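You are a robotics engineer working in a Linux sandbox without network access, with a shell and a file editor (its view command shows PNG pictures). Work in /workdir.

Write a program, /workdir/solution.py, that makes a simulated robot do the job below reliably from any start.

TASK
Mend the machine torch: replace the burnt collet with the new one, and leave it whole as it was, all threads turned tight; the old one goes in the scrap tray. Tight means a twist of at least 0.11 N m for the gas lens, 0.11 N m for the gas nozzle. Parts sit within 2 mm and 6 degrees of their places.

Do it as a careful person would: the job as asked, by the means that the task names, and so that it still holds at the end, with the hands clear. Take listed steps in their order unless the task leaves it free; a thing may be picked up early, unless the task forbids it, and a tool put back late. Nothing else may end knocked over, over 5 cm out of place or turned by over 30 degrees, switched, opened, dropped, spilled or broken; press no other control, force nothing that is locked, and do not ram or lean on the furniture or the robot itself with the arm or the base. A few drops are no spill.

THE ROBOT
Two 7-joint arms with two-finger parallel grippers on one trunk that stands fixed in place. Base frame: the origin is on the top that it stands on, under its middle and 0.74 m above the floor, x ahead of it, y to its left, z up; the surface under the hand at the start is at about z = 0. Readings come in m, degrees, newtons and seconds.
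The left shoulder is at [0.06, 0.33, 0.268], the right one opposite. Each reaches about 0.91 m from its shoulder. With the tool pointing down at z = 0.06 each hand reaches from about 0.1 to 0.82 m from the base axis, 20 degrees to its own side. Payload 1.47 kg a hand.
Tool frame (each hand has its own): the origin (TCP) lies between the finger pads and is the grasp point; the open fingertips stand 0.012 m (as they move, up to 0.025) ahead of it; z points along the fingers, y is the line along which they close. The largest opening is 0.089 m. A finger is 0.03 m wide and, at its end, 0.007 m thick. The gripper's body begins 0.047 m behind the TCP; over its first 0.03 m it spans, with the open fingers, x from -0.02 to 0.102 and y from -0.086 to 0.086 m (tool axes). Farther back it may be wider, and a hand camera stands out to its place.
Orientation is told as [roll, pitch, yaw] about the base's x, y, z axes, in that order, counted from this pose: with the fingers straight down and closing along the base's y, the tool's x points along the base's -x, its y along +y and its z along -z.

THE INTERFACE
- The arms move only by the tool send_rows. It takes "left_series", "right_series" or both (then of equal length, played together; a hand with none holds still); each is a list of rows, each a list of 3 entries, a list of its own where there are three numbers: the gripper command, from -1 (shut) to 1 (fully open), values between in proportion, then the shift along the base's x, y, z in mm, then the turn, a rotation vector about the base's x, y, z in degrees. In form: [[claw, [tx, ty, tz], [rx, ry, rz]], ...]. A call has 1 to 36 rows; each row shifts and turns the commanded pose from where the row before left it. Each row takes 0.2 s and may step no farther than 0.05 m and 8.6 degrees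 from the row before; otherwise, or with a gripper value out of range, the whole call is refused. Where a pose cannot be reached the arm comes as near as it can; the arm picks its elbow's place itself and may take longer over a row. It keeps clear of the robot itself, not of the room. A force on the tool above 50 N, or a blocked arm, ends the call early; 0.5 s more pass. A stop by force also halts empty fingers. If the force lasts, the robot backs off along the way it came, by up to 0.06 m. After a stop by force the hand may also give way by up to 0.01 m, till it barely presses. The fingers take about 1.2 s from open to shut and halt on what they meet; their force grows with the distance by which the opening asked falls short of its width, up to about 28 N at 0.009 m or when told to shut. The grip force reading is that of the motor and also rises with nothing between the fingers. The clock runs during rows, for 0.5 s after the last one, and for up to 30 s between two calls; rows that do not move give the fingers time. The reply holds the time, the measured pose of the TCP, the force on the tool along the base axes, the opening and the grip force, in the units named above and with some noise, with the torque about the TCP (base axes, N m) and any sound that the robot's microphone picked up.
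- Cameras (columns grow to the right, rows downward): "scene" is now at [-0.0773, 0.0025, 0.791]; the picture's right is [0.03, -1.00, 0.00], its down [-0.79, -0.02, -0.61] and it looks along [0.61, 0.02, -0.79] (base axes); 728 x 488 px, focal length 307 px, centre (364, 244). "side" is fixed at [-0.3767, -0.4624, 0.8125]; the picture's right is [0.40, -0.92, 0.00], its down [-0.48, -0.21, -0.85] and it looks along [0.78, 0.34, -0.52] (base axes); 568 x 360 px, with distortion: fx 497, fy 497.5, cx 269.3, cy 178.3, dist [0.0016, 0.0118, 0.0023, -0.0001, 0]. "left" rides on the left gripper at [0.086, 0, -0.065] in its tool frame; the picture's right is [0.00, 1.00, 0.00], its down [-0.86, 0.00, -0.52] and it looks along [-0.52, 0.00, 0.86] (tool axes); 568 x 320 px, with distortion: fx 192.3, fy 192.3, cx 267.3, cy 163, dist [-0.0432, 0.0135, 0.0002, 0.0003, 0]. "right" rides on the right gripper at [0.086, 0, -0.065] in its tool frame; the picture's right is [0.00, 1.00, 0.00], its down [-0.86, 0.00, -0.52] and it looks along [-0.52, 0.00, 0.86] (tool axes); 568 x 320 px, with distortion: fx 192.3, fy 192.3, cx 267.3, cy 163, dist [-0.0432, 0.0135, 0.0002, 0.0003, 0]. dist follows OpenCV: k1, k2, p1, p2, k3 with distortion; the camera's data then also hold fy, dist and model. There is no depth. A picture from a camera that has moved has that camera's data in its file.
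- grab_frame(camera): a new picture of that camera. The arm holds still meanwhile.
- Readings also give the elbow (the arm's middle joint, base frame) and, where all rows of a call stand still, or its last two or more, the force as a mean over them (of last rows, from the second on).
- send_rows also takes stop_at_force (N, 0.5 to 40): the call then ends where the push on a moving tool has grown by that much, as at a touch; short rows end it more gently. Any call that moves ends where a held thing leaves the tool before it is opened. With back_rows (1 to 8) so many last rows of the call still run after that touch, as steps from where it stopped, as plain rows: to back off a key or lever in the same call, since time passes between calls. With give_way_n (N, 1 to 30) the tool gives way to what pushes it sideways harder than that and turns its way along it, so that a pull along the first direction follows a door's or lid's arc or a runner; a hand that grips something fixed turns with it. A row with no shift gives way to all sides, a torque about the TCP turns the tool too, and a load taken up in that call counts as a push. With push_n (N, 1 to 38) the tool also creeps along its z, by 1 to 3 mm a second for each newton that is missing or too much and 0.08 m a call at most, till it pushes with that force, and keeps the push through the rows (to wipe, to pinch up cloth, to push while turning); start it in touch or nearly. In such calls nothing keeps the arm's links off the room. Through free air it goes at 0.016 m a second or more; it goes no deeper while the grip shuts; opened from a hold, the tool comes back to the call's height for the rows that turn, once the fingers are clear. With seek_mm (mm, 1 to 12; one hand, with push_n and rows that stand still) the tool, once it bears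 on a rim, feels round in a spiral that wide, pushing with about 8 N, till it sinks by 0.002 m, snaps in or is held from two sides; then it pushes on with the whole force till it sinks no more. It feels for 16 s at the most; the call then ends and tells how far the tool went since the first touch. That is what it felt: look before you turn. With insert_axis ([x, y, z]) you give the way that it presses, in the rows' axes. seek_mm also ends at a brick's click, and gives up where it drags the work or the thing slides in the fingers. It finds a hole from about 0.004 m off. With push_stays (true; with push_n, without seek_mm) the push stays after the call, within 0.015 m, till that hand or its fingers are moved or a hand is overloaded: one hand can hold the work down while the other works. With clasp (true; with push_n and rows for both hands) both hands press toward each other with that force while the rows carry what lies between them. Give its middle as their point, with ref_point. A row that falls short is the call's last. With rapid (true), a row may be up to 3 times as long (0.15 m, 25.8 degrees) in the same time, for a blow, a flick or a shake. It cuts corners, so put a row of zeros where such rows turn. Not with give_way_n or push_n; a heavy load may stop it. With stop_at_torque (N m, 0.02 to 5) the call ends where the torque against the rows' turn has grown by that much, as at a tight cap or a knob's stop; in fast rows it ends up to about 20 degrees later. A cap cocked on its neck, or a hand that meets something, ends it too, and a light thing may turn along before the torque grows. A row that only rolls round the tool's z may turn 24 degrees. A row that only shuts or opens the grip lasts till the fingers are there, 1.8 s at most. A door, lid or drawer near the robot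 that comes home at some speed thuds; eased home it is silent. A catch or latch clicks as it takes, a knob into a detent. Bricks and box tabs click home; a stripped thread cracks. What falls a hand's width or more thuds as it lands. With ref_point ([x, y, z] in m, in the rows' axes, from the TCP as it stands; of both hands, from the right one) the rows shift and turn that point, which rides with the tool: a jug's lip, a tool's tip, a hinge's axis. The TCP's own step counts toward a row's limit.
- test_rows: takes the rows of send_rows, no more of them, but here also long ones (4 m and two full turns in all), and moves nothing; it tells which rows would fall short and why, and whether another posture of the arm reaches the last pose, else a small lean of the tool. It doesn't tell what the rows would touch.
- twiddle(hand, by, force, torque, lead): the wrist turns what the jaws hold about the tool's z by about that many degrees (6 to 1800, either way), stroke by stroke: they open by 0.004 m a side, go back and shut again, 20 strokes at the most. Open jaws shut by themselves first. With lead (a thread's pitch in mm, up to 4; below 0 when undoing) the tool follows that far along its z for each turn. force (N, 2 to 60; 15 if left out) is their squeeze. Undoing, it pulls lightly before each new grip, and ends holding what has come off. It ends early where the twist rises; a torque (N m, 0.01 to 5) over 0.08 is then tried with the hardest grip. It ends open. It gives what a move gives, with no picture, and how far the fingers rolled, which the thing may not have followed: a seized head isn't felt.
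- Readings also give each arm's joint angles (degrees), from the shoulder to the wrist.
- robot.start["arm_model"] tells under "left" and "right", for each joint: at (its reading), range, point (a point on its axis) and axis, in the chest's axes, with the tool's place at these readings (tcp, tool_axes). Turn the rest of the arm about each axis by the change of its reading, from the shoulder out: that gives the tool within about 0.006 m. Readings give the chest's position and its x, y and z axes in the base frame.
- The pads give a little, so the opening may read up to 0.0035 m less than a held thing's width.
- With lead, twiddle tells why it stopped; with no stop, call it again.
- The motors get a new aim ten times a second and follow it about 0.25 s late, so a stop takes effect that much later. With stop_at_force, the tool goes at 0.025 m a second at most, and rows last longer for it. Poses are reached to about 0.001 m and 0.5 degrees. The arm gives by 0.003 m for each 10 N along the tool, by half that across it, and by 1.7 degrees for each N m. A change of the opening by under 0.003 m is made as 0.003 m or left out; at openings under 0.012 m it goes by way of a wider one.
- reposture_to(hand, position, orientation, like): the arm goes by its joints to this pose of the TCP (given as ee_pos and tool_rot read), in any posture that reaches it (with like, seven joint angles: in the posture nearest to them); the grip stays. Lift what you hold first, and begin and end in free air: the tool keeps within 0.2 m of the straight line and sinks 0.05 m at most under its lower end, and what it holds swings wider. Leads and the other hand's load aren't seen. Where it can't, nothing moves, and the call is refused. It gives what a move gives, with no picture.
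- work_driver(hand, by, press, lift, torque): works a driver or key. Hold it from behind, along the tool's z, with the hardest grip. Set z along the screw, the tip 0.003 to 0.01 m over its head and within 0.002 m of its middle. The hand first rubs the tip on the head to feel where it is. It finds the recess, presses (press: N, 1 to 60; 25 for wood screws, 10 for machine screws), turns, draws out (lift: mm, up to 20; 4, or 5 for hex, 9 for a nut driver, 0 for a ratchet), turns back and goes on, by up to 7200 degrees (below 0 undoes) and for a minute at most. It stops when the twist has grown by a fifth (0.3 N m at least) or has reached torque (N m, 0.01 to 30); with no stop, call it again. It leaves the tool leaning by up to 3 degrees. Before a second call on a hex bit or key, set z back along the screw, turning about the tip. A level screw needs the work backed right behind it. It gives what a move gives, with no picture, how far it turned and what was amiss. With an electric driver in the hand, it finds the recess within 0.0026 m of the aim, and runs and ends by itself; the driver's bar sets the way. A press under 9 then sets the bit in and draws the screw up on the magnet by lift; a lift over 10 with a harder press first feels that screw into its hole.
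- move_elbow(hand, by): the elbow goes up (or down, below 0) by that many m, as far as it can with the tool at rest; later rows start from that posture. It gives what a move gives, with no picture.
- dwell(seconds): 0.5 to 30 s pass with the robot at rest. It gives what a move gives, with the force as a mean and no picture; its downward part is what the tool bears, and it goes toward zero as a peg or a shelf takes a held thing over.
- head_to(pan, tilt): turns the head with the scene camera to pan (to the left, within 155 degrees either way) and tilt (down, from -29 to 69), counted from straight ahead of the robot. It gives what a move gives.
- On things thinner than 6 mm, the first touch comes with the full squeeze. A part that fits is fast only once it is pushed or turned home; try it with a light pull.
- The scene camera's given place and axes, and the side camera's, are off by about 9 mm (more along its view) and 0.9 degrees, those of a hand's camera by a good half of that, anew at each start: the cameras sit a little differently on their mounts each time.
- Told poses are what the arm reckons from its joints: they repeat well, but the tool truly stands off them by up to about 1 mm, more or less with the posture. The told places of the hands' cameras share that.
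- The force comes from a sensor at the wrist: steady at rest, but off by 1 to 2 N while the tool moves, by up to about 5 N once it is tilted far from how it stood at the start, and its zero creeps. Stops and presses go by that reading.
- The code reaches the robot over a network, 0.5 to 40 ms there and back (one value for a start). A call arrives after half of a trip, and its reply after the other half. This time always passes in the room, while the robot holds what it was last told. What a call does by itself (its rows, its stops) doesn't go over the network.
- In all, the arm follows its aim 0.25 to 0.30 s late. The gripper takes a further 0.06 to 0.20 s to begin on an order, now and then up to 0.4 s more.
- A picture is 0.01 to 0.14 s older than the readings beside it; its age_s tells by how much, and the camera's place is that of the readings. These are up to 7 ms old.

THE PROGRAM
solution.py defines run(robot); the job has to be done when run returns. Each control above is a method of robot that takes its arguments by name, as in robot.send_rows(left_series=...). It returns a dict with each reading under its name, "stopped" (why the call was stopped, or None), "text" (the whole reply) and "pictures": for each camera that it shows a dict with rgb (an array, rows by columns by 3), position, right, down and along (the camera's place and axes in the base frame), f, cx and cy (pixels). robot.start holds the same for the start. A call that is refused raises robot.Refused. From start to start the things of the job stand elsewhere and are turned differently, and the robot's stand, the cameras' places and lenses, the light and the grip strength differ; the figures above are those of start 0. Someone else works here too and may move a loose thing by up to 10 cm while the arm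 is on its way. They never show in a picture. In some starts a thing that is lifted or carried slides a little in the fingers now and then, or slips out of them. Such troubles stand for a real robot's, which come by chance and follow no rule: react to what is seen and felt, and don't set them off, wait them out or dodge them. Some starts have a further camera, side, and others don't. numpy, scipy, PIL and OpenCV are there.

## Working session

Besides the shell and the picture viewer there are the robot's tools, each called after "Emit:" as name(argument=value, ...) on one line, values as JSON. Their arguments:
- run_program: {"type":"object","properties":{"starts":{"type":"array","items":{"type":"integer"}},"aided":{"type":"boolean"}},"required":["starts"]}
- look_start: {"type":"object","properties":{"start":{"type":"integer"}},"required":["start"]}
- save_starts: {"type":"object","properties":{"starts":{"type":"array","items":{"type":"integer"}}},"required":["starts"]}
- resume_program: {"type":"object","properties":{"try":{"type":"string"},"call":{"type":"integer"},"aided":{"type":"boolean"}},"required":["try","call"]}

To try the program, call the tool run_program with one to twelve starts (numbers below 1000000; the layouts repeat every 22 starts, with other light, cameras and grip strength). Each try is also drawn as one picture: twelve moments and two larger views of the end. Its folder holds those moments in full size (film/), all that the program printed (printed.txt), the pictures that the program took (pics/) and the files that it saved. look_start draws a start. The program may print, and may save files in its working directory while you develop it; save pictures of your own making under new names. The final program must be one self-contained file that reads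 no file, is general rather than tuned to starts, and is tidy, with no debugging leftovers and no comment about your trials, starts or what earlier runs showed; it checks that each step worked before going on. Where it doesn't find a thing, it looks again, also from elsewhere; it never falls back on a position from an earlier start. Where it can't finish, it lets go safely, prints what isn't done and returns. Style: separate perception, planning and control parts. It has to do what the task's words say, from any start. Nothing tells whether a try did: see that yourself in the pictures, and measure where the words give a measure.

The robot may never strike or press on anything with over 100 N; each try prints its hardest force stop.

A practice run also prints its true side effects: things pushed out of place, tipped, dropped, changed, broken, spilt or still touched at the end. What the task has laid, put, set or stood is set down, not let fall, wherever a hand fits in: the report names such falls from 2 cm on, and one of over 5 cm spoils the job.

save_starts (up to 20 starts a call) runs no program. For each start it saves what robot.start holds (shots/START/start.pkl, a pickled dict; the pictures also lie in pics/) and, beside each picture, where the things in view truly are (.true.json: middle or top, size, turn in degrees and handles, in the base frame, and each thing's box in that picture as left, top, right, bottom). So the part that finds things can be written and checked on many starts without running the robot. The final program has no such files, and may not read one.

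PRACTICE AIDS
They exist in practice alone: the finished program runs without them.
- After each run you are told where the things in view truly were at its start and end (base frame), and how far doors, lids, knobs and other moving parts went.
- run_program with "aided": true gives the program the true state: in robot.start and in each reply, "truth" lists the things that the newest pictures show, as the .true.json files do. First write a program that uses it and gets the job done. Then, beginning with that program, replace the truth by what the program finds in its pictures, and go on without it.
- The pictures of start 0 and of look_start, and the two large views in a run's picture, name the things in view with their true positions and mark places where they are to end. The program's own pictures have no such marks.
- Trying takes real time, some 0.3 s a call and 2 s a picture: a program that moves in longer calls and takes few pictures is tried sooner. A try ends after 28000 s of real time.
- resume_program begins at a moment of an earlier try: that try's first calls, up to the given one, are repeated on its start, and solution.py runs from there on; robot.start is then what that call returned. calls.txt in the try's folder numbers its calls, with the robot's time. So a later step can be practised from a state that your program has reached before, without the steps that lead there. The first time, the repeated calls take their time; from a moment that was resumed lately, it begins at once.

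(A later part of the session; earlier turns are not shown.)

```bash
cd /workdir && head -26 runs/034_start702/log.txt | cut -c1-200 | sed -E 's/ j \[.*//'; grep -h KNOCK runs/034*/log.txt | sed -E 's/ at \[[^]]*\]//g; s/ lean 0.0//g; s/ ttilt 0//g' | cut -c1-200; grep -h "calibrate" runs/03[0-4]*/log.txt runs/029*/log.txt | grep '\*' | cut -c1-150
```

```text
      l move/go/follow 2 t 1.0 p [0.3487, 0.1775, 0.3999] e [ 0.1 -0.2 -0.1] r [0.0, -0.1, -0.1] F [-0.1, 0.3, 0.2] Tz 0.0 w 0.0887
      l travel/go/follow 25 t 6.6 p [0.199, 0.6292, 0.4184] e [-0.3 -0.2  0.4] r [0.1, -0.1, 155.1] F [0.1, 0.2, -0.3] Tz 0.0 w 0.0887
      r move/go/follow 2 t 7.5 p [0.3712, -0.1251, 0.4099] e [ 0.   0.  -0.1] r [0.0, 0.0, 0.0] F [-0.1, -0.1, 0.0] Tz 0.0 w 0.0887
      r travel/go/follow 25 t 13.1 p [0.1992, -0.629, 0.4182] e [-0.1 -0.2  0.2] r [0.0, 0.0, -155.0] F [-0.1, 0.0, 0.1] Tz 0.0 w 0.0887
   v001 scene find_torch
   v002 scene find_torch
   * find_loose True leaflet at [ 0.7772  0.2712 -0.    ] yaw 10.8 lean 0.0 cpu 0.8
   * find_torch None torch at [ 0.6677 -0.0484  0.    ] yaw 0.0 lean 0.0 ERR [ 17.7 -23.4] cpu 7.1
      r travel/go/follow 25 t 28.2 p [0.6676, -0.0485, 0.2304] e [-0.1 -0.1  0.4] r [0.1, 0.1, 99.8] F [0.1, -0.1, 0.1] Tz 0.0 w 0.0887
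   v003 right use
      r travel/go/follow 12 t 31.2 p [0.6679, -0.0486, 0.1897] e [ 0.2 -0.2 -0.3] r [0.2, -0.1, 154.9] F [0.1, 0.1, 0.0] Tz 0.0 w 0.0887
   v004 right use
      r travel/go/follow 12 t 34.2 p [0.6635, -0.0502, 0.2503] e [0.3 0.3 0.3] r [-0.1, 0.1, -155.3] F [0.4, 0.3, 0.1] Tz -0.01 w 0.0887
   v005 right use
      r travel/go/follow 12 t 37.2 p [0.6673, -0.0482, 0.19] e [-0.4  0.2  0. ] r [-0.2, -0.1, -105.2] F [0.0, 0.0, -0.1] Tz 0.0 w 0.0887
   v006 right use
      r travel/go/follow 12 t 40.2 p [0.6676, -0.0488, 0.2302] e [-0.1 -0.4  0.2] r [0.2, 0.0, -50.1] F [0.0, 0.1, 0.1] Tz 0.0 w 0.0887
   v007 right use
   * calibrate True torch at [ 0.6513 -0.0233  0.    ] yaw -4.6 lean 0.0 ERR [1.3 1.7] cpu 7.3
   * find_loose True leaflet at [0.759  0.2943 0.    ] yaw 10.6 lean 0.0 ERR [ 8.   3.3 -0.5] tyaw 10.0 ttilt 0 cpu 0.6
   * find_loose True scrap tray at [ 0.4504  0.1176 -0.    ] yaw -4.6 lean 0.0 ERR [10.4 17.6 -0.5] tyaw 0.0 ttilt 0 cpu 2.5
   * find_loose True spares holder at [ 0.4621 -0.0033  0.    ] yaw -4.5 lean 0.0 ERR [ 2.1 16.7  0. ] tyaw 0.0 ttilt 0 cpu 3.8
   * find_loose True slotted block at [ 0.44   -0.1567  0.    ] yaw 4.6 lean 0.0 ERR [-10.   18.3  -0.5] tyaw 9.0 ttilt 0 cpu 1.5
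   * find_loose True new collet at [0.5696 0.0335 0.    ] yaw 0.0 lean 0.0 ERR [ 5.6  8.5 -0.5] tyaw -105.0 ttilt 0 cpu 1.0
      r pick/approach/open 1 t 58.4 p [0.6676, -0.0488, 0.2301] e [-0.1 -0.4  0.1] r [0.2, 0.1, -50.1] F [0.0, 0.2, 0.2] Tz 0.0 w 0.056
      r travel/go/follow 24 t 63.8 p [0.6933, -0.027, 0.1932] e [-0.6 -0.2  0. ] r [0.0, 10.0, 175.3] F [0.0, 0.0, 0.1] Tz 0.01 w 0.056
   * KNOCK leaflet yaw 4.3 ERR [-5.5 -5.4 -0.5] tyaw 3.0 -> leaflet yaw 2.5 ERR [ 0.7 -1.3 -0.5] tyaw 3.0
   * KNOCK leaflet yaw 2.5 ERR [ 0.7 -1.3 -0.5] tyaw 3.0 -> leaflet yaw 2.4 ERR [ 6.2  2.3 -0.5] tyaw 3.0
   * KNOCK leaflet yaw 2.4 ERR [ 6.2  2.3 -0.5] tyaw 3.0 -> leaflet yaw 2.3 ERR [ 0.6  0.4 -0.5] tyaw 3.0
   * KNOCK leaflet yaw 2.3 -> leaflet yaw 2.5
   * KNOCK leaflet yaw 10.6 ERR [ 8.   3.3 -0.5] tyaw 10.0 -> leaflet yaw 5.1 ERR [32.9  7.3 -0.5] tyaw 10.0
   * KNOCK leaflet yaw 5.1 ERR [32.9  7.3 -0.5] tyaw 10.0 -> leaflet yaw 4.9 ERR [27.3  3.3 -0.5] tyaw 10.0
   * KNOCK leaflet yaw 4.9 ERR [27.3  3.3 -0.5] tyaw 10.0 -> leaflet yaw 5.2 ERR [33.1  6.8 -0.5] tyaw 10.0
   * KNOCK leaflet yaw 5.2 ERR [33.1  6.8 -0.5] tyaw 10.0 -> leaflet yaw 5.1 ERR [27.2  3.7 -0.5] tyaw 10.0
   * KNOCK scrap tray yaw -4.6 ERR [10.4 17.6 -0.5] tyaw 0.0 -> scrap tray yaw -0.2 ERR [-0.5  2.1 -0.5] tyaw 0.0
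   * KNOCK spares holder yaw -4.5 ERR [ 2.1 16.7  0. ] tyaw 0.0 -> spares holder yaw -0.1 ERR [-0.7  1.   0. ] tyaw 0.0
   * KNOCK slotted block yaw 4.6 ERR [-10.   18.3  -0.5] tyaw 9.0 -> slotted block yaw 9.0 ERR [ 0.3  2.6 -0.5] tyaw 9.0
   * KNOCK leaflet yaw 5.1 ERR [27.2  3.7 -0.5] tyaw 10.0 -> leaflet yaw 9.8 ERR [ 1.2  2.2 -0.5] tyaw 10.0
   * KNOCK scrap tray yaw -0.2 ERR [-0.5  2.1 -0.5] tyaw 0.0 -> scrap tray yaw -4.4 ERR [ 19.3 -17.2  -0.5] tyaw 0.0
   * KNOCK spares holder yaw -0.1 ERR [-0.7  1.   0. ] tyaw 0.0 -> spares holder yaw -4.4 ERR [  8.2 -19.7   0. ] tyaw 0.0
   * KNOCK slotted block yaw 9.0 ERR [ 0.3  2.6 -0.5] tyaw 9.0 -> slotted block yaw 3.5 ERR [-4.8 -7.3 -0.5] tyaw 9.0
   * KNOCK leaflet yaw 9.8 -> leaflet yaw 6.2
   * KNOCK slotted block yaw 3.5 ERR [-4.8 -7.3 -0.5] tyaw 9.0 -> slotted block yaw 4.6 ERR [  0.3 -13.6  -0.5] tyaw 9.0
   * KNOCK scrap tray yaw -4.4 ERR [ 1.1  1.7 -0.5] tyaw 0.0 -> scrap tray yaw -5.2 ERR [ 3.6 12.8 -0.5] tyaw 0.0
   * KNOCK spares holder yaw -4.6 ERR [-0.2  4.  -0. ] tyaw 0.0 -> spares holder yaw -4.2 ERR [-6.1  9.2 -0. ] tyaw 0.0
   * KNOCK slotted block yaw 5.0 ERR [-12.1  16.6  -0.5] tyaw 9.0 -> slotted block yaw 4.2 ERR [-18.7  10.7  -0.5] tyaw 9.0
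   * KNOCK scrap tray yaw -5.2 ERR [ 3.6 12.8 -0.5] tyaw 0.0 -> scrap tray yaw -4.7 ERR [ 18.8 -15.5  -0.5] tyaw 0.0
   * KNOCK spares holder yaw -4.2 ERR [-6.1  9.2 -0. ] tyaw 0.0 -> spares holder yaw -5.5 ERR [  8.1 -10.4   0. ] tyaw 0.0
   * KNOCK scrap tray yaw -4.7 ERR [ 18.8 -15.5  -0.5] tyaw 0.0 -> scrap tray yaw -4.3 ERR [ 21.5 -12.1  -0.5] tyaw 0.0
   * KNOCK scrap tray yaw -4.3 ERR [ 21.5 -12.1  -0.5] tyaw 0.0 -> scrap tray yaw -4.7 ERR [ 7.1 13.4 -0.5] tyaw 0.0
   * KNOCK spares holder yaw -4.6 ERR [0.8 3.7 0. ] tyaw 1.0 -> spares holder yaw -3.9 ERR [-7.5 11.1  0. ] tyaw 1.0
   * KNOCK scrap tray yaw -4.7 ERR [ 7.1 13.4 -0.5] tyaw 0.0 -> scrap tray yaw -4.7 ERR [-2.7 13.2 -0.5] tyaw 0.0
   * KNOCK slotted block yaw 4.2 ERR [-18.7  10.7  -0.5] tyaw 9.0 -> slotted block yaw 4.5 ERR [-24.9  12.5  -0.5] tyaw 9.0
   * KNOCK scrap tray yaw -4.7 ERR [-2.7 13.2 -0.5] tyaw 0.0 -> scrap tray yaw -0.1 ERR [-1.3  1.6 -0.5] tyaw 0.0
   * KNOCK spares holder yaw -3.9 ERR [-7.5 11.1  0. ] tyaw 1.0 -> spares holder yaw 0.3 ERR [-0.7 -0.3  0. ] tyaw 1.0
   * KNOCK slotted block yaw 4.5 -> slotted block yaw 9.1
   * KNOCK scrap tray yaw -0.1 ERR [-1.3  1.6 -0.5] tyaw 0.0 -> scrap tray yaw -4.2 ERR [-2.9  4.2 -0.5] tyaw 0.0
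   * KNOCK spares holder yaw 0.3 ERR [-0.7 -0.3  0. ] tyaw 1.0 -> spares holder yaw -3.7 ERR [-7.1 11.4  0. ] tyaw 1.0
   * KNOCK leaflet yaw 6.2 ERR [  7.9 -46.7  -0.5] tyaw 8.0 -> leaflet yaw 3.6 ERR [  8.9 -21.1  -0.5] tyaw 8.0
   * KNOCK scrap tray yaw -4.2 ERR [-2.9  4.2 -0.5] tyaw 0.0 -> scrap tray yaw -4.5 ERR [-3.1 11.7 -0.5] tyaw 0.0
   * KNOCK slotted block yaw 9.1 ERR [-1.5 -1.2 -0.5] tyaw 9.0 -> slotted block yaw 4.8 ERR [-24.4  14.4  -0.5] tyaw 9.0
   * KNOCK scrap tray yaw -4.5 ERR [-3.1 11.7 -0.5] tyaw 0.0 -> scrap tray yaw -0.2 ERR [ 0.5  4.  -0.5] tyaw 0.0
   * KNOCK spares holder yaw -3.7 ERR [-7.1 11.4  0. ] tyaw 1.0 -> spares holder yaw 0.6 ERR [0.2 1.  0. ] tyaw 1.0
   * KNOCK slotted block yaw 4.8 ERR [-24.4  14.4  -0.5] tyaw 9.0 -> slotted block yaw 7.4 ERR [-2.6  3.7 -0.5] tyaw 9.0
   * KNOCK leaflet yaw 3.6 -> leaflet yaw 7.7
   * KNOCK slotted block yaw 7.4 ERR [-2.6  3.7 -0.5] tyaw 9.0 -> slotted block yaw 9.1 ERR [-0.1  0.4 -0.5] tyaw 9.0
   * KNOCK leaflet yaw 7.7 -> leaflet yaw 7.8
   * KNOCK scrap tray yaw -0.2 ERR [ 0.5  4.  -0.5] tyaw 0.0 -> scrap tray yaw -4.0 ERR [10.2 14.8 -0.5] tyaw 0.0
   * KNOCK slotted block yaw 9.1 ERR [-0.1  0.4 -0.5] tyaw 9.0 -> slotted block yaw 4.9 ERR [-7.8 18.9 -0.5] tyaw 9.0
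   * KNOCK leaflet yaw 7.8 ERR [-2.   3.8 -0.5] tyaw 8.0 -> leaflet yaw 6.2 ERR [31.7 -8.6 -0.5] tyaw 8.0
   * KNOCK spares holder yaw 0.6 ERR [0.2 1.  0. ] tyaw 1.0 -> spares holder yaw -4.1 ERR [ 1.4 16.8  0. ] tyaw 1.0
   * KNOCK leaflet yaw 6.2 ERR [31.7 -8.6 -0.5] tyaw 8.0 -> leaflet yaw 3.1 ERR [28.1  4.1 -0.5] tyaw 8.0
   * KNOCK scrap tray yaw -4.0 ERR [10.2 14.8 -0.5] tyaw 0.0 -> scrap tray yaw 0.0 ERR [ 0.4  1.9 -0.5] tyaw 0.0
   * KNOCK spares holder yaw -4.1 -> spares holder yaw 0.8
   * KNOCK leaflet yaw 3.1 ERR [28.1  4.1 -0.5] tyaw 8.0 -> leaflet yaw 7.3 ERR [16.8  3.9 -0.5] tyaw 8.0
   * KNOCK slotted block yaw 4.9 -> slotted block yaw 9.7
   * KNOCK leaflet yaw 7.3 ERR [16.8  3.9 -0.5] tyaw 8.0 -> leaflet yaw 7.8 ERR [ 9.9  5.7 -0.5] tyaw 8.0
   * KNOCK leaflet yaw 7.8 ERR [ 9.9  5.7 -0.5] tyaw 8.0 -> leaflet yaw 7.9 ERR [ 8.   5.8 -0.5] tyaw 8.0
   * KNOCK leaflet yaw 7.9 -> leaflet yaw 7.9
   * KNOCK leaflet yaw 7.8 ERR [-3.4 -1.  -0.5] tyaw 6.0 -> leaflet yaw 4.5 ERR [10.   5.3 -0.5] tyaw 6.0
   * KNOCK leaflet yaw 4.5 ERR [10.   5.3 -0.5] tyaw 6.0 -> leaflet yaw 4.3 ERR [-0.2 -2.  -0.5] tyaw 6.0
   * KNOCK leaflet yaw 4.3 ERR [-0.2 -2.  -0.5] tyaw 6.0 -> leaflet yaw 3.5 ERR [ 8.  -1.1 -0.5] tyaw 6.0
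   * KNOCK leaflet yaw 3.5 ERR [ 8.  -1.1 -0.5] tyaw 6.0 -> leaflet yaw 4.3 ERR [13.9 11.2 -0.5] tyaw 6.0
   * KNOCK scrap tray yaw -1.4 ERR [ 1.4  5.6 -0.5] tyaw 0.0 -> scrap tray yaw -4.3 ERR [ 4.5  7.2 -0.5] tyaw 0.0
   * KNOCK scrap tray yaw -4.3 ERR [ 4.5  7.2 -0.5] tyaw 0.0 -> scrap tray yaw -1.5 ERR [-1.5  2.  -0.5] tyaw 0.0
   * KNOCK slotted block yaw 8.2 -> slotted block yaw 10.5
   * KNOCK leaflet yaw 4.3 ERR [13.9 11.2 -0.5] tyaw 6.0 -> leaflet yaw 4.4 ERR [-0.4 -3.6 -0.5] tyaw 6.0
   * KNOCK leaflet yaw 4.4 ERR [-0.4 -3.6 -0.5] tyaw 6.0 -> leaflet yaw 5.7 ERR [ 3.3 -0.7 -0.5] tyaw 6.0
   * KNOCK spares holder yaw -1.3 ERR [-0.4  5.1  0. ] tyaw 0.0 -> spares holder yaw 0.7 ERR [ 1.3 -1.   0. ] tyaw 0.0
   * KNOCK slotted block yaw 10.5 -> slotted block yaw 9.5
   * KNOCK leaflet yaw 5.7 -> leaflet yaw 5.6
   * KNOCK leaflet yaw 5.6 -> leaflet yaw 5.6
   * KNOCK scrap tray yaw -1.5 ERR [-1.5  2.  -0.5] tyaw 0.0 -> scrap tray yaw 0.3 ERR [ 1.1  4.7 -0.5] tyaw 0.0
   * KNOCK scrap tray yaw 0.3 -> scrap tray yaw -1.0
   * KNOCK spares holder yaw 0.7 ERR [ 1.3 -1.   0. ] tyaw 0.0 -> spares holder yaw -1.2 ERR [6.8 6.7 0. ] tyaw 0.0
   * KNOCK slotted block yaw 9.5 ERR [ 1.4 -2.1 -0.5] tyaw 9.0 -> slotted block yaw 7.2 ERR [ 6.2 -0.9 -0.5] tyaw 9.0
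   * KNOCK slotted block yaw 7.2 ERR [ 6.2 -0.9 -0.5] tyaw 9.0 -> slotted block yaw 8.1 ERR [ 0.6  6.3 -0.5] tyaw 9.0
   * KNOCK leaflet yaw -83.4 ERR [ 2.4 -0.9 -0.5] tyaw -84.0 -> leaflet yaw -83.8 ERR [ 4.8  3.3 -0.5] tyaw -84.0
   * KNOCK scrap tray yaw 90.7 ERR [-2.6  1.1 -0.5] tyaw -90.0 -> scrap tray yaw 90.4 ERR [ 0.4  4.5 -0.5] tyaw -90.0
   * KNOCK slotted block yaw 99.7 -> slotted block yaw 98.5
   * KNOCK leaflet yaw -83.8 ERR [ 4.8  3.3 -0.5] tyaw -84.0 -> leaflet yaw -83.3 ERR [-2.2  1.1 -0.5] tyaw -84.0
   * KNOCK slotted block yaw 98.5 ERR [-7.4 -0.6 -0.5] tyaw -81.0 -> slotted block yaw 100.2 ERR [-0.5 -1.4 -0.5] tyaw -81.0
   * KNOCK leaflet yaw -83.3 ERR [-2.2  1.1 -0.5] tyaw -84.0 -> leaflet yaw -83.9 ERR [ 4.7  4.3 -0.5] tyaw -84.0
   * KNOCK slotted block yaw 100.2 -> slotted block yaw 99.0
   * KNOCK leaflet yaw -83.9 ERR [ 4.7  4.3 -0.5] tyaw -84.0 -> leaflet yaw -83.4 ERR [-3.8  2.8 -0.5] tyaw -84.0
   * KNOCK spares holder yaw -89.6 -> spares holder yaw -89.3
   * KNOCK leaflet yaw -83.4 ERR [-3.8  2.8 -0.5] tyaw -84.0 -> leaflet yaw -77.7 ERR [-8.   9.8 -0.5] tyaw -84.0
   * KNOCK leaflet yaw 5.8 ERR [ 2.   7.6 -0.5] tyaw 5.0 -> leaflet yaw 5.3 ERR [-2.5 10.8 -0.5] tyaw 5.0
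   * KNOCK leaflet yaw 5.3 ERR [-2.5 10.8 -0.5] tyaw 5.0 -> leaflet yaw 5.4 ERR [-0.2  4.8 -0.5] tyaw 5.0
   * KNOCK leaflet yaw 5.4 ERR [-0.2  4.8 -0.5] tyaw 5.0 -> leaflet yaw 5.3 ERR [-2.2  8.  -0.5] tyaw 5.0
   * KNOCK scrap tray yaw 2.7 ERR [-2.1 -0.8 -0.5] tyaw -178.0 -> scrap tray yaw 3.7 ERR [-2.3 -3.3 -0.5] tyaw -178.0
   * KNOCK slotted block yaw 9.8 ERR [-0.7 -0.4 -0.5] tyaw 9.0 -> slotted block yaw 2.7 ERR [-2.1 -6.3 -0.5] tyaw 9.0
   * KNOCK slotted block yaw 2.7 ERR [-2.1 -6.3 -0.5] tyaw 9.0 -> slotted block yaw 10.2 ERR [ 1.5 -5.1 -0.5] tyaw 9.0
   * KNOCK leaflet yaw 5.3 ERR [-2.2  8.  -0.5] tyaw 5.0 -> leaflet yaw 6.2 ERR [-2.1  9.5 -0.5] tyaw 5.0
   * KNOCK scrap tray yaw 3.7 ERR [-2.3 -3.3 -0.5] tyaw -178.0 -> scrap tray yaw 3.1 ERR [-0.8  3.6 -0.5] tyaw -178.0
   * KNOCK leaflet yaw 6.2 ERR [-2.1  9.5 -0.5] tyaw 5.0 -> leaflet yaw 5.7 ERR [ 4.6 11.3 -0.5] tyaw 5.0
   * KNOCK leaflet yaw 5.7 ERR [ 4.6 11.3 -0.5] tyaw 5.0 -> leaflet yaw 5.6 ERR [-1.7  2.8 -0.5] tyaw 5.0
   * KNOCK scrap tray yaw 3.1 -> scrap tray yaw 3.2
   * KNOCK slotted block yaw 10.2 -> slotted block yaw 9.1
   * KNOCK slotted block yaw 9.1 -> slotted block yaw 9.8
   * KNOCK slotted block yaw 9.8 ERR [ 4.4 11.2 -0.5] tyaw 9.0 -> slotted block yaw 10.1 ERR [ 2.5  1.2 -0.5] tyaw 9.0
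   * KNOCK leaflet yaw 5.6 -> leaflet yaw 5.9
   * KNOCK spares holder yaw 0.3 ERR [-1.4 -0.8  0. ] tyaw 0.0 -> spares holder yaw -0.3 ERR [-1.6  5.1  0. ] tyaw 0.0
   * KNOCK scrap tray yaw 3.2 -> scrap tray yaw 5.0
   * KNOCK leaflet yaw 13.1 ERR [ 6.4 -1.2 -0.5] tyaw 13.0 -> leaflet yaw 12.5 ERR [-1.7  5.6 -0.5] tyaw 13.0
   * KNOCK leaflet yaw 12.5 ERR [-1.7  5.6 -0.5] tyaw 13.0 -> leaflet yaw 13.9 ERR [-9.3  7.4 -0.5] tyaw 13.0
   * KNOCK scrap tray yaw 0.0 ERR [-0.2 -0.8 -0.5] tyaw 0.0 -> scrap tray yaw 1.7 ERR [-6.4 -5.2 -0.5] tyaw 0.0
   * KNOCK leaflet yaw 13.9 ERR [-9.3  7.4 -0.5] tyaw 13.0 -> leaflet yaw 12.6 ERR [ 0.1  5.5 -0.5] tyaw 13.0
   * KNOCK scrap tray yaw 1.7 ERR [-6.4 -5.2 -0.5] tyaw 0.0 -> scrap tray yaw -1.7 ERR [-3.3 -0.7 -0.5] tyaw 0.0
   * KNOCK leaflet yaw 12.6 ERR [ 0.1  5.5 -0.5] tyaw 13.0 -> leaflet yaw 12.9 ERR [ 2.9  8.3 -0.5] tyaw 13.0
   * KNOCK leaflet yaw 12.9 ERR [ 2.9  8.3 -0.5] tyaw 13.0 -> leaflet yaw 12.7 ERR [-1.   3.2 -0.5] tyaw 13.0
   * KNOCK scrap tray yaw -1.7 ERR [-3.3 -0.7 -0.5] tyaw 0.0 -> scrap tray yaw 0.3 ERR [-1.1 -0.6 -0.5] tyaw 0.0
   * KNOCK leaflet yaw 12.7 -> leaflet yaw 12.8
   * KNOCK leaflet yaw 12.8 ERR [ 6.6  4.5 -0.5] tyaw 13.0 -> leaflet yaw 12.7 ERR [-0.1  5.6 -0.5] tyaw 13.0
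   * KNOCK leaflet yaw 12.7 ERR [-0.1  5.6 -0.5] tyaw 13.0 -> leaflet yaw 12.7 ERR [ 3.6  9.7 -0.5] tyaw 13.0
   * KNOCK leaflet yaw 12.7 ERR [ 3.6  9.7 -0.5] tyaw 13.0 -> leaflet yaw 12.3 ERR [-1.4  6.3 -0.5] tyaw 13.0
   * KNOCK leaflet yaw 12.3 ERR [-1.4  6.3 -0.5] tyaw 13.0 -> leaflet yaw 12.2 ERR [-3.4  2.  -0.5] tyaw 13.0
   * KNOCK leaflet yaw 12.2 ERR [-3.4  2.  -0.5] tyaw 13.0 -> leaflet yaw 12.9 ERR [-0.7  2.5 -0.5] tyaw 13.0
   * KNOCK leaflet yaw 12.9 ERR [-0.7  2.5 -0.5] tyaw 13.0 -> leaflet yaw 12.2 ERR [-5.   4.8 -0.5] tyaw 13.0
   * KNOCK leaflet yaw 12.2 ERR [-5.   4.8 -0.5] tyaw 13.0 -> leaflet yaw 12.2 ERR [-1.7  3.7 -0.5] tyaw 13.0
   * KNOCK leaflet yaw 12.2 ERR [-1.7  3.7 -0.5] tyaw 13.0 -> leaflet yaw 12.9 ERR [-0.   1.9 -0.5] tyaw 13.0
   * KNOCK leaflet yaw 12.9 -> leaflet yaw 13.2
   * KNOCK leaflet yaw 13.2 -> leaflet yaw 12.1
   * KNOCK leaflet yaw 15.7 ERR [-1.1 -7.  -0.5] tyaw 15.0 -> leaflet yaw 15.1 ERR [-0.6  3.9 -0.5] tyaw 15.0
   * KNOCK leaflet yaw 15.1 ERR [-0.6  3.9 -0.5] tyaw 15.0 -> leaflet yaw 14.8 ERR [ 6.  10.  -0.5] tyaw 15.0
   * KNOCK leaflet yaw 14.8 ERR [ 6.  10.  -0.5] tyaw 15.0 -> leaflet yaw 16.1 ERR [ 2.7  0.3 -0.5] tyaw 15.0
   * KNOCK scrap tray yaw -0.2 ERR [-0.6  0.6 -0.5] tyaw 0.0 -> scrap tray yaw 2.2 ERR [10.  -5.  -0.5] tyaw 0.0
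   * KNOCK spares holder yaw -0.1 -> spares holder yaw 0.2
   * KNOCK scrap tray yaw 2.2 -> scrap tray yaw -1.6
   * KNOCK slotted block yaw 9.3 -> slotted block yaw 9.0
   * KNOCK slotted block yaw 9.0 -> slotted block yaw 17.6
   * KNOCK scrap tray yaw -1.6 ERR [ 7.4  0.4 -0.5] tyaw 0.0 -> scrap tray yaw 0.7 ERR [ 1.7 -1.3 -0.5] tyaw 0.0
   * KNOCK slotted block yaw 17.6 ERR [ 5.6 13.4 -0.5] tyaw 9.0 -> slotted block yaw 9.6 ERR [ 0.9  1.6 -0.5] tyaw 9.0
   * KNOCK leaflet yaw 16.1 ERR [ 2.7  0.3 -0.5] tyaw 15.0 -> leaflet yaw 15.9 ERR [-4.1  5.4 -0.5] tyaw 15.0
   * KNOCK spares holder yaw 0.2 ERR [7.4 1.1 0. ] tyaw 0.0 -> spares holder yaw 0.6 ERR [-0.2  1.3  0. ] tyaw 0.0
   * KNOCK leaflet yaw 15.9 -> leaflet yaw 16.1
   * KNOCK scrap tray yaw 0.7 ERR [ 1.7 -1.3 -0.5] tyaw 0.0 -> scrap tray yaw 0.8 ERR [-4.5  1.4 -0.5] tyaw 0.0
   * KNOCK scrap tray yaw 0.8 -> scrap tray yaw -0.5
   * KNOCK leaflet yaw -53.6 ERR [ 1.8 -3.5 -0.5] tyaw -53.0 -> leaflet yaw -53.3 ERR [ 6.7 -4.4 -0.5] tyaw -53.0
   * KNOCK leaflet yaw -53.3 -> leaflet yaw -53.5
   * KNOCK leaflet yaw -53.5 -> leaflet yaw -53.7
   * KNOCK slotted block yaw 143.6 ERR [-0.   3.4 -0.5] tyaw -36.0 -> slotted block yaw 143.0 ERR [-4.2 -0.8 -0.5] tyaw -36.0
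   * KNOCK leaflet yaw -53.7 ERR [-0.9 -9.1 -0.5] tyaw -53.0 -> leaflet yaw -53.7 ERR [-0.6 -5.3 -0.5] tyaw -53.0
   * KNOCK slotted block yaw 143.0 ERR [-4.2 -0.8 -0.5] tyaw -36.0 -> slotted block yaw 143.4 ERR [ 0.   4.3 -0.5] tyaw -36.0
   * KNOCK leaflet yaw -53.7 ERR [-0.6 -5.3 -0.5] tyaw -53.0 -> leaflet yaw -53.2 ERR [ 6.5 -3.4 -0.5] tyaw -53.0
   * KNOCK leaflet yaw -53.2 ERR [ 6.5 -3.4 -0.5] tyaw -53.0 -> leaflet yaw -53.4 ERR [ 7.6 -4.7 -0.5] tyaw -53.0
   * KNOCK leaflet yaw -53.4 ERR [ 7.6 -4.7 -0.5] tyaw -53.0 -> leaflet yaw -53.5 ERR [ 8.6 -2.7 -0.5] tyaw -53.0
   * KNOCK scrap tray yaw 134.1 -> scrap tray yaw 134.3
   * KNOCK spares holder yaw -45.8 -> spares holder yaw -45.8
   * KNOCK slotted block yaw 143.4 -> slotted block yaw 142.7
   * KNOCK leaflet yaw -53.5 ERR [ 8.6 -2.7 -0.5] tyaw -53.0 -> leaflet yaw -53.0 ERR [11.1 -0.3 -0.5] tyaw -53.0
   * KNOCK leaflet yaw -53.0 -> leaflet yaw -54.2
   * KNOCK leaflet yaw -54.2 ERR [18.   2.4 -0.5] tyaw -53.0 -> leaflet yaw -53.3 ERR [10.1  3.6 -0.5] tyaw -53.0
   * KNOCK leaflet yaw -53.3 -> leaflet yaw -55.1
   * KNOCK leaflet yaw 14.0 ERR [-0.1  4.  -0.5] tyaw 14.0 -> leaflet yaw 13.6 ERR [ 1.2  7.2 -0.5] tyaw 14.0
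   * KNOCK leaflet yaw 13.6 -> leaflet yaw 12.8
   * KNOCK leaflet yaw 12.8 ERR [ 7.2 -2.6 -0.5] tyaw 14.0 -> leaflet yaw 13.6 ERR [ 0.4  7.2 -0.5] tyaw 14.0
   * KNOCK leaflet yaw 13.6 ERR [ 0.4  7.2 -0.5] tyaw 14.0 -> leaflet yaw 13.8 ERR [ 0.5  8.6 -0.5] tyaw 14.0
   * KNOCK leaflet yaw 13.8 ERR [ 0.5  8.6 -0.5] tyaw 14.0 -> leaflet yaw 13.7 ERR [ 0.9  6.5 -0.5] tyaw 14.0
   * KNOCK leaflet yaw 13.7 -> leaflet yaw 13.6
   * KNOCK leaflet yaw 13.6 ERR [-0.8  0.6 -0.5] tyaw 14.0 -> leaflet yaw 13.8 ERR [ 6.2  5.6 -0.5] tyaw 14.0
   * KNOCK leaflet yaw 13.8 ERR [ 6.2  5.6 -0.5] tyaw 14.0 -> leaflet yaw 14.3 ERR [ 0.   2.  -0.5] tyaw 14.0
   * KNOCK leaflet yaw 14.3 ERR [ 0.   2.  -0.5] tyaw 14.0 -> leaflet yaw 13.9 ERR [ 5.8  5.4 -0.5] tyaw 14.0
   * KNOCK leaflet yaw 13.9 ERR [ 5.8  5.4 -0.5] tyaw 14.0 -> leaflet yaw 14.0 ERR [-0.5  0.8 -0.5] tyaw 14.0
   * KNOCK leaflet yaw 14.0 ERR [-0.5  0.8 -0.5] tyaw 14.0 -> leaflet yaw 13.8 ERR [ 4.6  6.3 -0.5] tyaw 14.0
   * KNOCK leaflet yaw 13.8 ERR [ 4.6  6.3 -0.5] tyaw 14.0 -> leaflet yaw 14.5 ERR [ 1.   1.  -0.5] tyaw 14.0
   * KNOCK slotted block yaw 9.2 -> slotted block yaw 9.6
   * KNOCK leaflet yaw -92.2 ERR [11.1 -1.6 -0.5] tyaw -93.0 -> leaflet yaw -91.8 ERR [ 7.3  4.9 -0.5] tyaw -93.0
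   * KNOCK scrap tray yaw 2.3 ERR [-0.4 -0.1 -0.5] tyaw -178.0 -> scrap tray yaw 2.4 ERR [-8.6 -1.3 -0.5] tyaw -178.0
   * KNOCK spares holder yaw 0.3 ERR [ 0.3 -0.7  0. ] tyaw 0.0 -> spares holder yaw 0.8 ERR [-6.4 -0.7  0. ] tyaw 0.0
   * KNOCK slotted block yaw 9.4 ERR [ 0.7 -0.7 -0.5] tyaw 9.0 -> slotted block yaw 9.2 ERR [-2.5  2.3 -0.5] tyaw 9.0
   * KNOCK leaflet yaw 4.6 -> leaflet yaw 6.1
   * KNOCK leaflet yaw 6.1 -> leaflet yaw 6.6
   * KNOCK leaflet yaw 6.6 ERR [-16.8  -4.5  -0.5] tyaw 5.0 -> leaflet yaw 4.7 ERR [-0.2 11.9 -0.5] tyaw 5.0
   * KNOCK leaflet yaw 4.7 ERR [-0.2 11.9 -0.5] tyaw 5.0 -> leaflet yaw 5.3 ERR [ 3.1  4.9 -0.5] tyaw 5.0
   * KNOCK scrap tray yaw 2.4 ERR [-8.6 -1.3 -0.5] tyaw -178.0 -> scrap tray yaw 2.5 ERR [-0.9 -1.6 -0.5] tyaw -178.0
   * KNOCK leaflet yaw 5.3 ERR [ 3.1  4.9 -0.5] tyaw 5.0 -> leaflet yaw 4.9 ERR [-0.6 14.8 -0.5] tyaw 5.0
   * KNOCK leaflet yaw 4.9 ERR [-0.6 14.8 -0.5] tyaw 5.0 -> leaflet yaw 5.1 ERR [ 2.9  5.2 -0.5] tyaw 5.0
   * KNOCK spares holder yaw 0.8 ERR [-6.4 -0.7  0. ] tyaw 0.0 -> spares holder yaw 0.6 ERR [ 6.5 -4.8  0. ] tyaw 0.0
   * KNOCK slotted block yaw 9.2 -> slotted block yaw 7.7
   * KNOCK leaflet yaw 5.1 ERR [ 2.9  5.2 -0.5] tyaw 5.0 -> leaflet yaw 2.9 ERR [-7.6  4.8 -0.5] tyaw 5.0
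   * KNOCK leaflet yaw 2.9 ERR [-7.6  4.8 -0.5] tyaw 5.0 -> leaflet yaw 5.9 ERR [-6.8  2.8 -0.5] tyaw 5.0
   * KNOCK slotted block yaw 7.7 ERR [ 5.8 -6.9 -0.5] tyaw 9.0 -> slotted block yaw 9.1 ERR [ 2.   0.4 -0.5] tyaw 9.0
   * KNOCK leaflet yaw 5.9 ERR [-6.8  2.8 -0.5] tyaw 5.0 -> leaflet yaw 5.1 ERR [-7.3  6.5 -0.5] tyaw 5.0
   * KNOCK leaflet yaw 5.1 ERR [-7.3  6.5 -0.5] tyaw 5.0 -> leaflet yaw 6.0 ERR [-9.5  2.3 -0.5] tyaw 5.0
   * KNOCK spares holder yaw 0.6 ERR [ 6.5 -4.8  0. ] tyaw 0.0 -> spares holder yaw 1.1 ERR [-1.6 -5.   0. ] tyaw 0.0
   * KNOCK leaflet yaw 6.0 ERR [-9.5  2.3 -0.5] tyaw 5.0 -> leaflet yaw 5.2 ERR [ 1.3  2.3 -0.5] tyaw 5.0
   * KNOCK scrap tray yaw 2.5 -> scrap tray yaw 2.7
   * KNOCK spares holder yaw 1.1 -> spares holder yaw -1.0
   * KNOCK leaflet yaw 5.2 ERR [ 1.3  2.3 -0.5] tyaw 5.0 -> leaflet yaw 6.0 ERR [ 2.3  1.7 -0.5] tyaw 5.0
   * KNOCK scrap tray yaw 2.7 ERR [12.  -3.3 -0.5] tyaw -178.0 -> scrap tray yaw 3.0 ERR [ 1.6 -0.6 -0.5] tyaw -178.0
   * KNOCK spares holder yaw -1.0 ERR [11.8  1.1  0. ] tyaw 0.0 -> spares holder yaw 1.1 ERR [2.9 0.9 0. ] tyaw 0.0
   * KNOCK leaflet yaw 6.0 ERR [ 2.3  1.7 -0.5] tyaw 5.0 -> leaflet yaw 5.9 ERR [-4.   7.1 -0.5] tyaw 5.0
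   * KNOCK leaflet yaw 5.9 ERR [-4.   7.1 -0.5] tyaw 5.0 -> leaflet yaw 6.1 ERR [-4.7  5.6 -0.5] tyaw 5.0
   * KNOCK leaflet yaw 6.1 -> leaflet yaw 6.0
   * KNOCK leaflet yaw 6.0 -> leaflet yaw 6.6
   * KNOCK scrap tray yaw 3.0 ERR [ 1.6 -0.6 -0.5] tyaw -178.0 -> scrap tray yaw 2.0 ERR [-6.7 -2.7 -0.5] tyaw -178.0
   * KNOCK spares holder yaw 1.1 ERR [2.9 0.9 0. ] tyaw 0.0 -> spares holder yaw 0.0 ERR [-5.5 -3.3  0. ] tyaw 0.0
   * KNOCK spares holder yaw 0.0 ERR [-5.5 -3.3  0. ] tyaw 0.0 -> spares holder yaw 0.3 ERR [-0.4 -1.   0. ] tyaw 0.0
   * KNOCK scrap tray yaw 2.0 ERR [-6.7 -2.7 -0.5] tyaw -178.0 -> scrap tray yaw 2.5 ERR [-2.9  2.4 -0.5] tyaw -178.0
   * KNOCK leaflet yaw 12.8 ERR [ 6.4 -1.7 -0.5] tyaw 13.0 -> leaflet yaw 13.1 ERR [ 0.7  4.9 -0.5] tyaw 13.0
   * KNOCK leaflet yaw 13.1 ERR [ 0.7  4.9 -0.5] tyaw 13.0 -> leaflet yaw 12.9 ERR [-3.4  9.6 -0.5] tyaw 13.0
   * KNOCK scrap tray yaw 0.4 ERR [ 0.2 -0.6 -0.5] tyaw 0.0 -> scrap tray yaw -1.7 ERR [-2.8 -2.6 -0.5] tyaw 0.0
   * KNOCK leaflet yaw 12.9 ERR [-3.4  9.6 -0.5] tyaw 13.0 -> leaflet yaw 12.5 ERR [ 2.9 11.2 -0.5] tyaw 13.0
   * KNOCK scrap tray yaw -1.7 ERR [-2.8 -2.6 -0.5] tyaw 0.0 -> scrap tray yaw 0.7 ERR [ 1.3  2.  -0.5] tyaw 0.0
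   * calibrate True torch at [ 0.6004 -0.0263  0.    ] yaw -0.3 lean 0.0 ERR [ 0.4 -1.3] cpu 4.3
   * calibrate True torch at [ 0.6011 -0.0243  0.    ] yaw -0.6 lean 0.0 ERR [1.1 0.7] cpu 0.6
   * calibrate True torch at [ 0.2255 -0.1002  0.    ] yaw -89.0 lean 0.0 ERR [ 0.5 -0.2] cpu 2.9
   * calibrate True torch at [ 0.2243 -0.1004  0.    ] yaw -89.8 lean 0.0 ERR [-0.7 -0.4] cpu 0.7
   * calibrate True torch at [ 0.649  -0.0247  0.    ] yaw 0.4 lean 0.0 ERR [-1.   0.3] cpu 5.9
   * calibrate True torch at [ 0.65   -0.0243  0.    ] yaw 0.7 lean 0.0 ERR [0.  0.7] cpu 0.8
   * calibrate True torch at [ 0.6007 -0.0249  0.    ] yaw 0.6 lean 0.0 ERR [0.7 0.1] cpu 7.4
   * calibrate True torch at [ 0.5994 -0.0248  0.    ] yaw -0.4 lean 0.0 ERR [-0.6  0.2] cpu 0.9
   * calibrate True torch at [ 0.5992 -0.0752  0.    ] yaw -0.4 lean 0.0 ERR [-0.8 -0.2] cpu 2.8
   * calibrate True torch at [ 0.601  -0.0743  0.    ] yaw 0.7 lean 0.0 ERR [1.  0.7] cpu 0.8
   * calibrate True torch at [ 0.6493 -0.0743  0.    ] yaw -1.6 lean 0.0 ERR [-0.7  0.7] cpu 7.3
   * calibrate True torch at [ 0.6515 -0.0754  0.    ] yaw 0.5 lean 0.0 ERR [ 1.5 -0.4] cpu 0.8
   * calibrate True torch at [ 0.2247 -0.1003  0.    ] yaw -89.9 lean 0.0 ERR [-0.3 -0.3] cpu 5.5
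   * calibrate True torch at [ 0.6501 -0.025   0.    ] yaw 0.3 lean 0.0 ERR [0.1 0. ] cpu 2.7
   * calibrate True torch at [ 0.65   -0.0242  0.    ] yaw 0.4 lean 0.0 ERR [-0.   0.8] cpu 0.7
   * calibrate True torch at [ 0.6506 -0.075   0.    ] yaw 0.2 lean 0.0 ERR [0.6 0. ] cpu 8.8
   * calibrate True torch at [ 0.6506 -0.075   0.    ] yaw -0.1 lean 0.0 ERR [ 0.6 -0. ] cpu 0.6
   * calibrate True torch at [ 0.2252 -0.1002  0.    ] yaw -90.3 lean 0.0 ERR [ 0.2 -0.2] cpu 3.0
   * calibrate True torch at [ 0.2253 -0.1003  0.    ] yaw -89.6 lean 0.0 ERR [ 0.3 -0.3] cpu 2.5
   * calibrate True torch at [ 0.2244 -0.1003  0.    ] yaw -90.1 lean 0.0 ERR [-0.6 -0.3] cpu 1.2
   * calibrate True torch at [ 0.599  -0.0752  0.    ] yaw -0.0 lean 0.0 ERR [-1.  -0.2] cpu 3.0
   * calibrate True torch at [ 0.601  -0.0745  0.    ] yaw 0.1 lean 0.0 ERR [1.  0.5] cpu 0.9
   * calibrate True torch at [ 0.6495 -0.0745  0.    ] yaw -1.1 lean 0.0 ERR [-0.5  0.5] cpu 5.7
   * calibrate True torch at [ 0.6515 -0.0755  0.    ] yaw 0.2 lean 0.0 ERR [ 1.5 -0.5] cpu 0.8
   * calibrate True torch at [ 0.2244 -0.1003  0.    ] yaw -90.2 lean 0.0 ERR [-0.6 -0.3] cpu 6.2
   * calibrate True torch at [ 0.6501 -0.025   0.    ] yaw -0.3 lean 0.0 ERR [ 0.1 -0. ] cpu 2.8
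   * calibrate True torch at [ 0.6502 -0.0243  0.    ] yaw 0.2 lean 0.0 ERR [0.2 0.7] cpu 1.1
   * calibrate True torch at [ 0.2251 -0.1003  0.    ] yaw -91.1 lean 0.0 ERR [ 0.1 -0.3] cpu 3.0
   * calibrate True torch at [ 0.2254 -0.0986  0.    ] yaw -90.5 lean 0.0 ERR [0.4 1.4] cpu 0.7
   * calibrate True torch at [ 0.6489 -0.0247  0.    ] yaw 0.8 lean 0.0 ERR [-1.1  0.3] cpu 5.9
   * calibrate True torch at [ 0.5997 -0.0755  0.    ] yaw -0.0 lean 0.0 ERR [-0.3 -0.5] cpu 2.9
   * calibrate True torch at [ 0.6003 -0.0752  0.    ] yaw 1.2 lean 0.0 ERR [ 0.3 -0.2] cpu 0.7
   * calibrate True torch at [ 0.6493 -0.0251  0.    ] yaw -0.1 lean 0.0 ERR [-0.7 -0.1] cpu 6.3
   * calibrate True torch at [ 0.6505 -0.0254  0.    ] yaw 0.8 lean 0.0 ERR [ 0.5 -0.4] cpu 0.7
   * calibrate True torch at [ 0.4067 -0.3712  0.    ] yaw -45.9 lean 0.0 ERR [-0.3 -0.2] cpu 4.7
   * calibrate True torch at [ 0.6004 -0.0262  0.    ] yaw -0.5 lean 0.0 ERR [ 0.4 -1.2] cpu 5.5
   * calibrate True torch at [ 0.6011 -0.0244  0.    ] yaw -0.1 lean 0.0 ERR [1.1 0.6] cpu 0.9
   * calibrate True torch at [ 0.6513 -0.0233  0.    ] yaw -4.6 lean 0.0 ERR [1.3 1.7] cpu 7.3
   * calibrate True torch at [ 0.6499 -0.0246  0.    ] yaw -0.0 lean 0.0 ERR [-0.1  0.4] cpu 1.4
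   * calibrate True torch at [ 0.6495 -0.0743  0.    ] yaw -1.3 lean 0.0 ERR [-0.5  0.7] cpu 7.3
   * calibrate True torch at [ 0.6512 -0.0755  0.    ] yaw 0.1 lean 0.0 ERR [ 1.2 -0.5] cpu 0.9
   * calibrate True torch at [ 0.2245 -0.1004  0.    ] yaw -89.6 lean 0.0 ERR [-0.5 -0.4] cpu 7.1
   * calibrate True torch at [ 0.649  -0.0246  0.    ] yaw 0.2 lean 0.0 ERR [-1.   0.4] cpu 6.3
   * calibrate True torch at [ 0.6515 -0.0243  0.    ] yaw 0.7 lean 0.0 ERR [1.5 0.7] cpu 0.8
   * calibrate True torch at [ 0.5997 -0.0755  0.    ] yaw 0.3 lean 0.0 ERR [-0.3 -0.5] cpu 3.3
   * calibrate True torch at [ 0.6001 -0.0753  0.    ] yaw 1.7 lean 0.0 ERR [ 0.1 -0.3] cpu 0.7
   * calibrate True torch at [ 0.6492 -0.025   0.    ] yaw -0.2 lean 0.0 ERR [-0.8  0. ] cpu 11.3
   * calibrate True torch at [ 0.6503 -0.0251  0.    ] yaw 0.6 lean 0.0 ERR [ 0.3 -0.1] cpu 0.8
   * calibrate True torch at [ 0.4067 -0.3712  0.    ] yaw -45.7 lean 0.0 ERR [-0.3 -0.2] cpu 8.2
   * calibrate True torch at [ 0.6499 -0.0745  0.    ] yaw -0.1 lean 0.0 ERR [-0.1  0.5] cpu 7.2
   * calibrate True torch at [ 0.6522 -0.0741  0.    ] yaw 0.4 lean 0.0 ERR [2.2 0.9] cpu 1.0
   * calibrate True torch at [ 0.2238 -0.1     0.    ] yaw -89.0 lean 0.0 ERR [-1.2  0. ] cpu 7.4
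   * calibrate True torch at [ 0.2254 -0.099   0.    ] yaw -90.7 lean 0.0 ERR [0.4 1. ] cpu 1.0
   * calibrate True torch at [ 0.6505 -0.0248  0.    ] yaw 0.3 lean 0.0 ERR [0.5 0.2] cpu 11.0
   * calibrate True torch at [ 0.6498 -0.0261  0.    ] yaw 1.0 lean 0.0 ERR [-0.2 -1.1] cpu 0.9
   * calibrate True torch at [ 0.6004 -0.0752  0.    ] yaw 0.5 lean 0.0 ERR [ 0.4 -0.2] cpu 11.2
   * calibrate True torch at [ 0.5996 -0.0756  0.    ] yaw 0.3 lean 0.0 ERR [-0.4 -0.6] cpu 9.6
   * calibrate True torch at [ 0.6501 -0.0257  0.    ] yaw -1.7 lean 0.0 ERR [ 0.1 -0.7] cpu 6.4
   * calibrate True torch at [ 0.4058 -0.3717  0.    ] yaw -44.8 lean 0.0 ERR [-1.2 -0.7] cpu 10.2
   * calibrate True torch at [ 0.5999 -0.0751  0.    ] yaw 0.6 lean 0.0 ERR [-0.1 -0.1] cpu 4.7
   * calibrate True torch at [ 0.5994 -0.0255  0.    ] yaw -0.1 lean 0.0 ERR [-0.6 -0.5] cpu 3.4
   * calibrate True torch at [ 0.2256 -0.1001  0.    ] yaw -90.9 lean 0.0 ERR [ 0.6 -0.1] cpu 10.0
   * calibrate True torch at [ 0.2238 -0.0998  0.    ] yaw -89.8 lean 0.0 ERR [-1.2  0.2] cpu 0.9
   * calibrate True torch at [ 0.6495 -0.0257  0.    ] yaw 0.3 lean 0.0 ERR [-0.5 -0.7] cpu 10.7
   * calibrate True torch at [ 0.5995 -0.0258  0.    ] yaw -0.0 lean 0.0 ERR [-0.5 -0.8] cpu 4.8
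   * calibrate True torch at [ 0.6015 -0.0746  0.    ] yaw -0.5 lean 0.0 ERR [1.5 0.4] cpu 7.5
   * calibrate True torch at [ 0.6497 -0.0752  0.    ] yaw 0.3 lean 0.0 ERR [-0.3 -0.2] cpu 5.1
   * calibrate True torch at [ 0.2242 -0.1008  0.    ] yaw -89.7 lean 0.0 ERR [-0.8 -0.8] cpu 6.6
   * calibrate True torch at [ 0.6493 -0.0247  0.    ] yaw -0.1 lean 0.0 ERR [-0.7  0.3] cpu 5.4
```

```bash
cd /workdir && cat dev/harn.py | head -60; cat dev/base.py; ls runs | tail -50 | tr '\n' ' '
```

```text
exec(open('/workdir/dev/base.py').read())
exec(open('/workdir/dev/log.py').read().split('# ---- hooks')[0])
import sys
RUNS=sorted(glob.glob('/workdir/runs/018_start*')+glob.glob('/workdir/runs/020_start*'))
THINGS=[HOLDER,TRAY,SLOTTED_BLOCK,LEAFLET,NEW_COLLET,OLD_COLLET,ELECTRODE,LENS,NOZZLE,GUIDE]
BYNAME={t.name:t for t in THINGS}
def without(W,*l): return {t:p for t,p in W.items() if t not in l}
def hv(d,k,mount=None):
    r=load(f'{d}/v{k:03d}.pkl')
    if 'tool' in r:
        tool=Pose(*r['tool']); v=View(r['pic'],mount,finger_pieces(tool,r['opening'])); v.tool=tool
    else: v=View(r['pic'],mount)
    v.r=r; v.side=list(r['pictures'])[0]; v.k=k; return v
def draw(v,pieces,win,s,gam=0.6):
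    win=np.array(win); im=Image.fromarray(np.clip(crop(v.image,win)**gam*140,0,255).astype('uint8')); im=im.resize((int(im.width*s),int(im.height*s)),Image.BICUBIC); D=ImageDraw.Draw(im)
    for p in pieces:
        h=(hull_of(v,p)[1]-win[:2]+.5)*s; D.line([tuple(a) for a in h]+[tuple(h[0])],fill=(0,255,0))
    return im
def around(v,p,h): c=v.project(p)[0].astype(int); return (c[0]-h,c[1]-h,c[0]+h,c[1]+h)
def err(a,b): return np.round([*(1000*(a.place-b.place)[:2]),wrap(a.yaw-b.yaw)],1)
def cal(d):
    c=pickle.load(open(d+'/cal.pkl','rb')); c['torch']=Pose(*c['torch']); return c
def index(d):
    out=[]
    for f in sorted(glob.glob(d+'/v*.pkl')):
        r=pickle.load(open(f,'rb')); out.append((int(f[-7:-4]),list(r['pictures'])[0],r['tag'],r.get('load')))
    return out
def truths(d,upto):
    T={}
    for k in range(1,upto+1): T.update({t['name']:t for t in pickle.load(open(f'{d}/v{k:03d}.pkl','rb')).get('truth',[]) if 'centre' in t})
    return T
def states(d):
    """yield (view, world from truth-ish) for each hand view after calibration"""
    c=cal(d); T=truths(d,7); idx=index(d)
    for k,side,tag,ld in idx:
        r=pickle.load(open(f'{d}/v{k:03d}.pkl','rb')); now={t['name']:t for t in r.get('truth',[]) if 'centre' in t}; T.update(now)
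        if k<8 or side!=c['side']: continue
        W={TORCH:c['torch']}
        for th in THINGS:
            if tname(th) in T and th.name!=ld:
                p=true_pose(th,T[tname(th)])
                if isinstance(th,Part) and apart(p.place,c['torch'](th.seat))<0.004 and p.place[2]>0.08: p=c['torch']*Pose(th.seat)
                W[th]=p
        yield k,tag,ld and BYNAME[ld],W,now,c
ALL={t.name:t for t in THINGS+[TORCH]}
def replay(d,k):
    """a saved view of the logging hook with its world"""
    r=load(f'{d}/v{k:03d}.pkl'); side=list(r['pictures'])[0]
    v=hv(d,k,r['mounts'].get(side)); v.world=World({ALL[n]:Pose(*p) for n,p in r['world'].items()})
    v.load=r.get('load') and ALL[r['load']]; v.grip=v.load and Pose(*r['grip']); return v
import pickle,glob,json,os,time
_src=''.join(open(f).read() for f in sorted(glob.glob('/workdir/src/*.py')))
exec(compile(_src,'solution','exec'))
from PIL import Image,ImageDraw
np.set_printoptions(precision=4,suppress=True,linewidth=200)
def V(f,cal=None,own=()):
    r=pickle.load(open(f,'rb')); return View(list(r['pictures'].values())[0],cal,own)
def overlay(v,items,win=None,s=4,margin=15):
    if win is None: win=v.window([p for sh,po,_ in items for p in placed(sh,po)],margin)
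    im=Image.fromarray(np.clip(crop(v.image,win)*120,0,255).astype('uint8')); im=im.resize((im.width*s,im.height*s),Image.BICUBIC); d=ImageDraw.Draw(im)
    for sh,po,hid in items:
        pts,_=outline(v,sh,po,hid)
        if len(pts):
            for u,w in (v.project(po(pts))-win[:2]+0.5)*s: d.point([u,w],fill=(0,255,0)); d.point([u-1,w],fill=(0,255,0))
    return im
def sheet(ims,n=4,out='/tmp/m.png',labels=None):
    w=max(i.width for i in ims);h=max(i.height for i in ims)
    W=Image.new('RGB',(w*n,h*((len(ims)+n-1)//n))); d=ImageDraw.Draw(W)
    for k,i in enumerate(ims):
        W.paste(i,((k%n)*w,(k//n)*h))
        if labels: d.text(((k%n)*w+2,(k//n)*h+2),str(labels[k]),fill=(255,0,255))
    W.save(out)
def load(f):
    r=pickle.load(open(f,'rb'))
    for p in r['pictures'].values():
        if np.ndim(p['rgb'])<3: p['rgb']=cv2.imdecode(p['rgb'],1)
    r['pic']=list(r['pictures'].values())[0]; r['T']={t['name']:t for t in r.get('truth',[]) if 'centre' in t}
    return r
028_start609 028_start610 028_start611 029_start601 029_start602 029_start603 029_start606 029_start612 029_start613 029_start614 029_start615 029_start616 029_start617 029_start618 029_start619 030_start700 030_start701 030_start702 030_start703 030_start704 030_start705 030_start706 030_start707 030_start708 030_start709 031_start2 032_start701 032_start704 032_start705 032_start706 032_start707 032_start709 032_start710 032_start711 032_start712 032_start713 033_start720 033_start721 034_start700 034_start702 034_start705 034_start706 034_start710 034_start711 034_start712 034_start713 034_start730 034_start731 034_start732 034_start733 
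```

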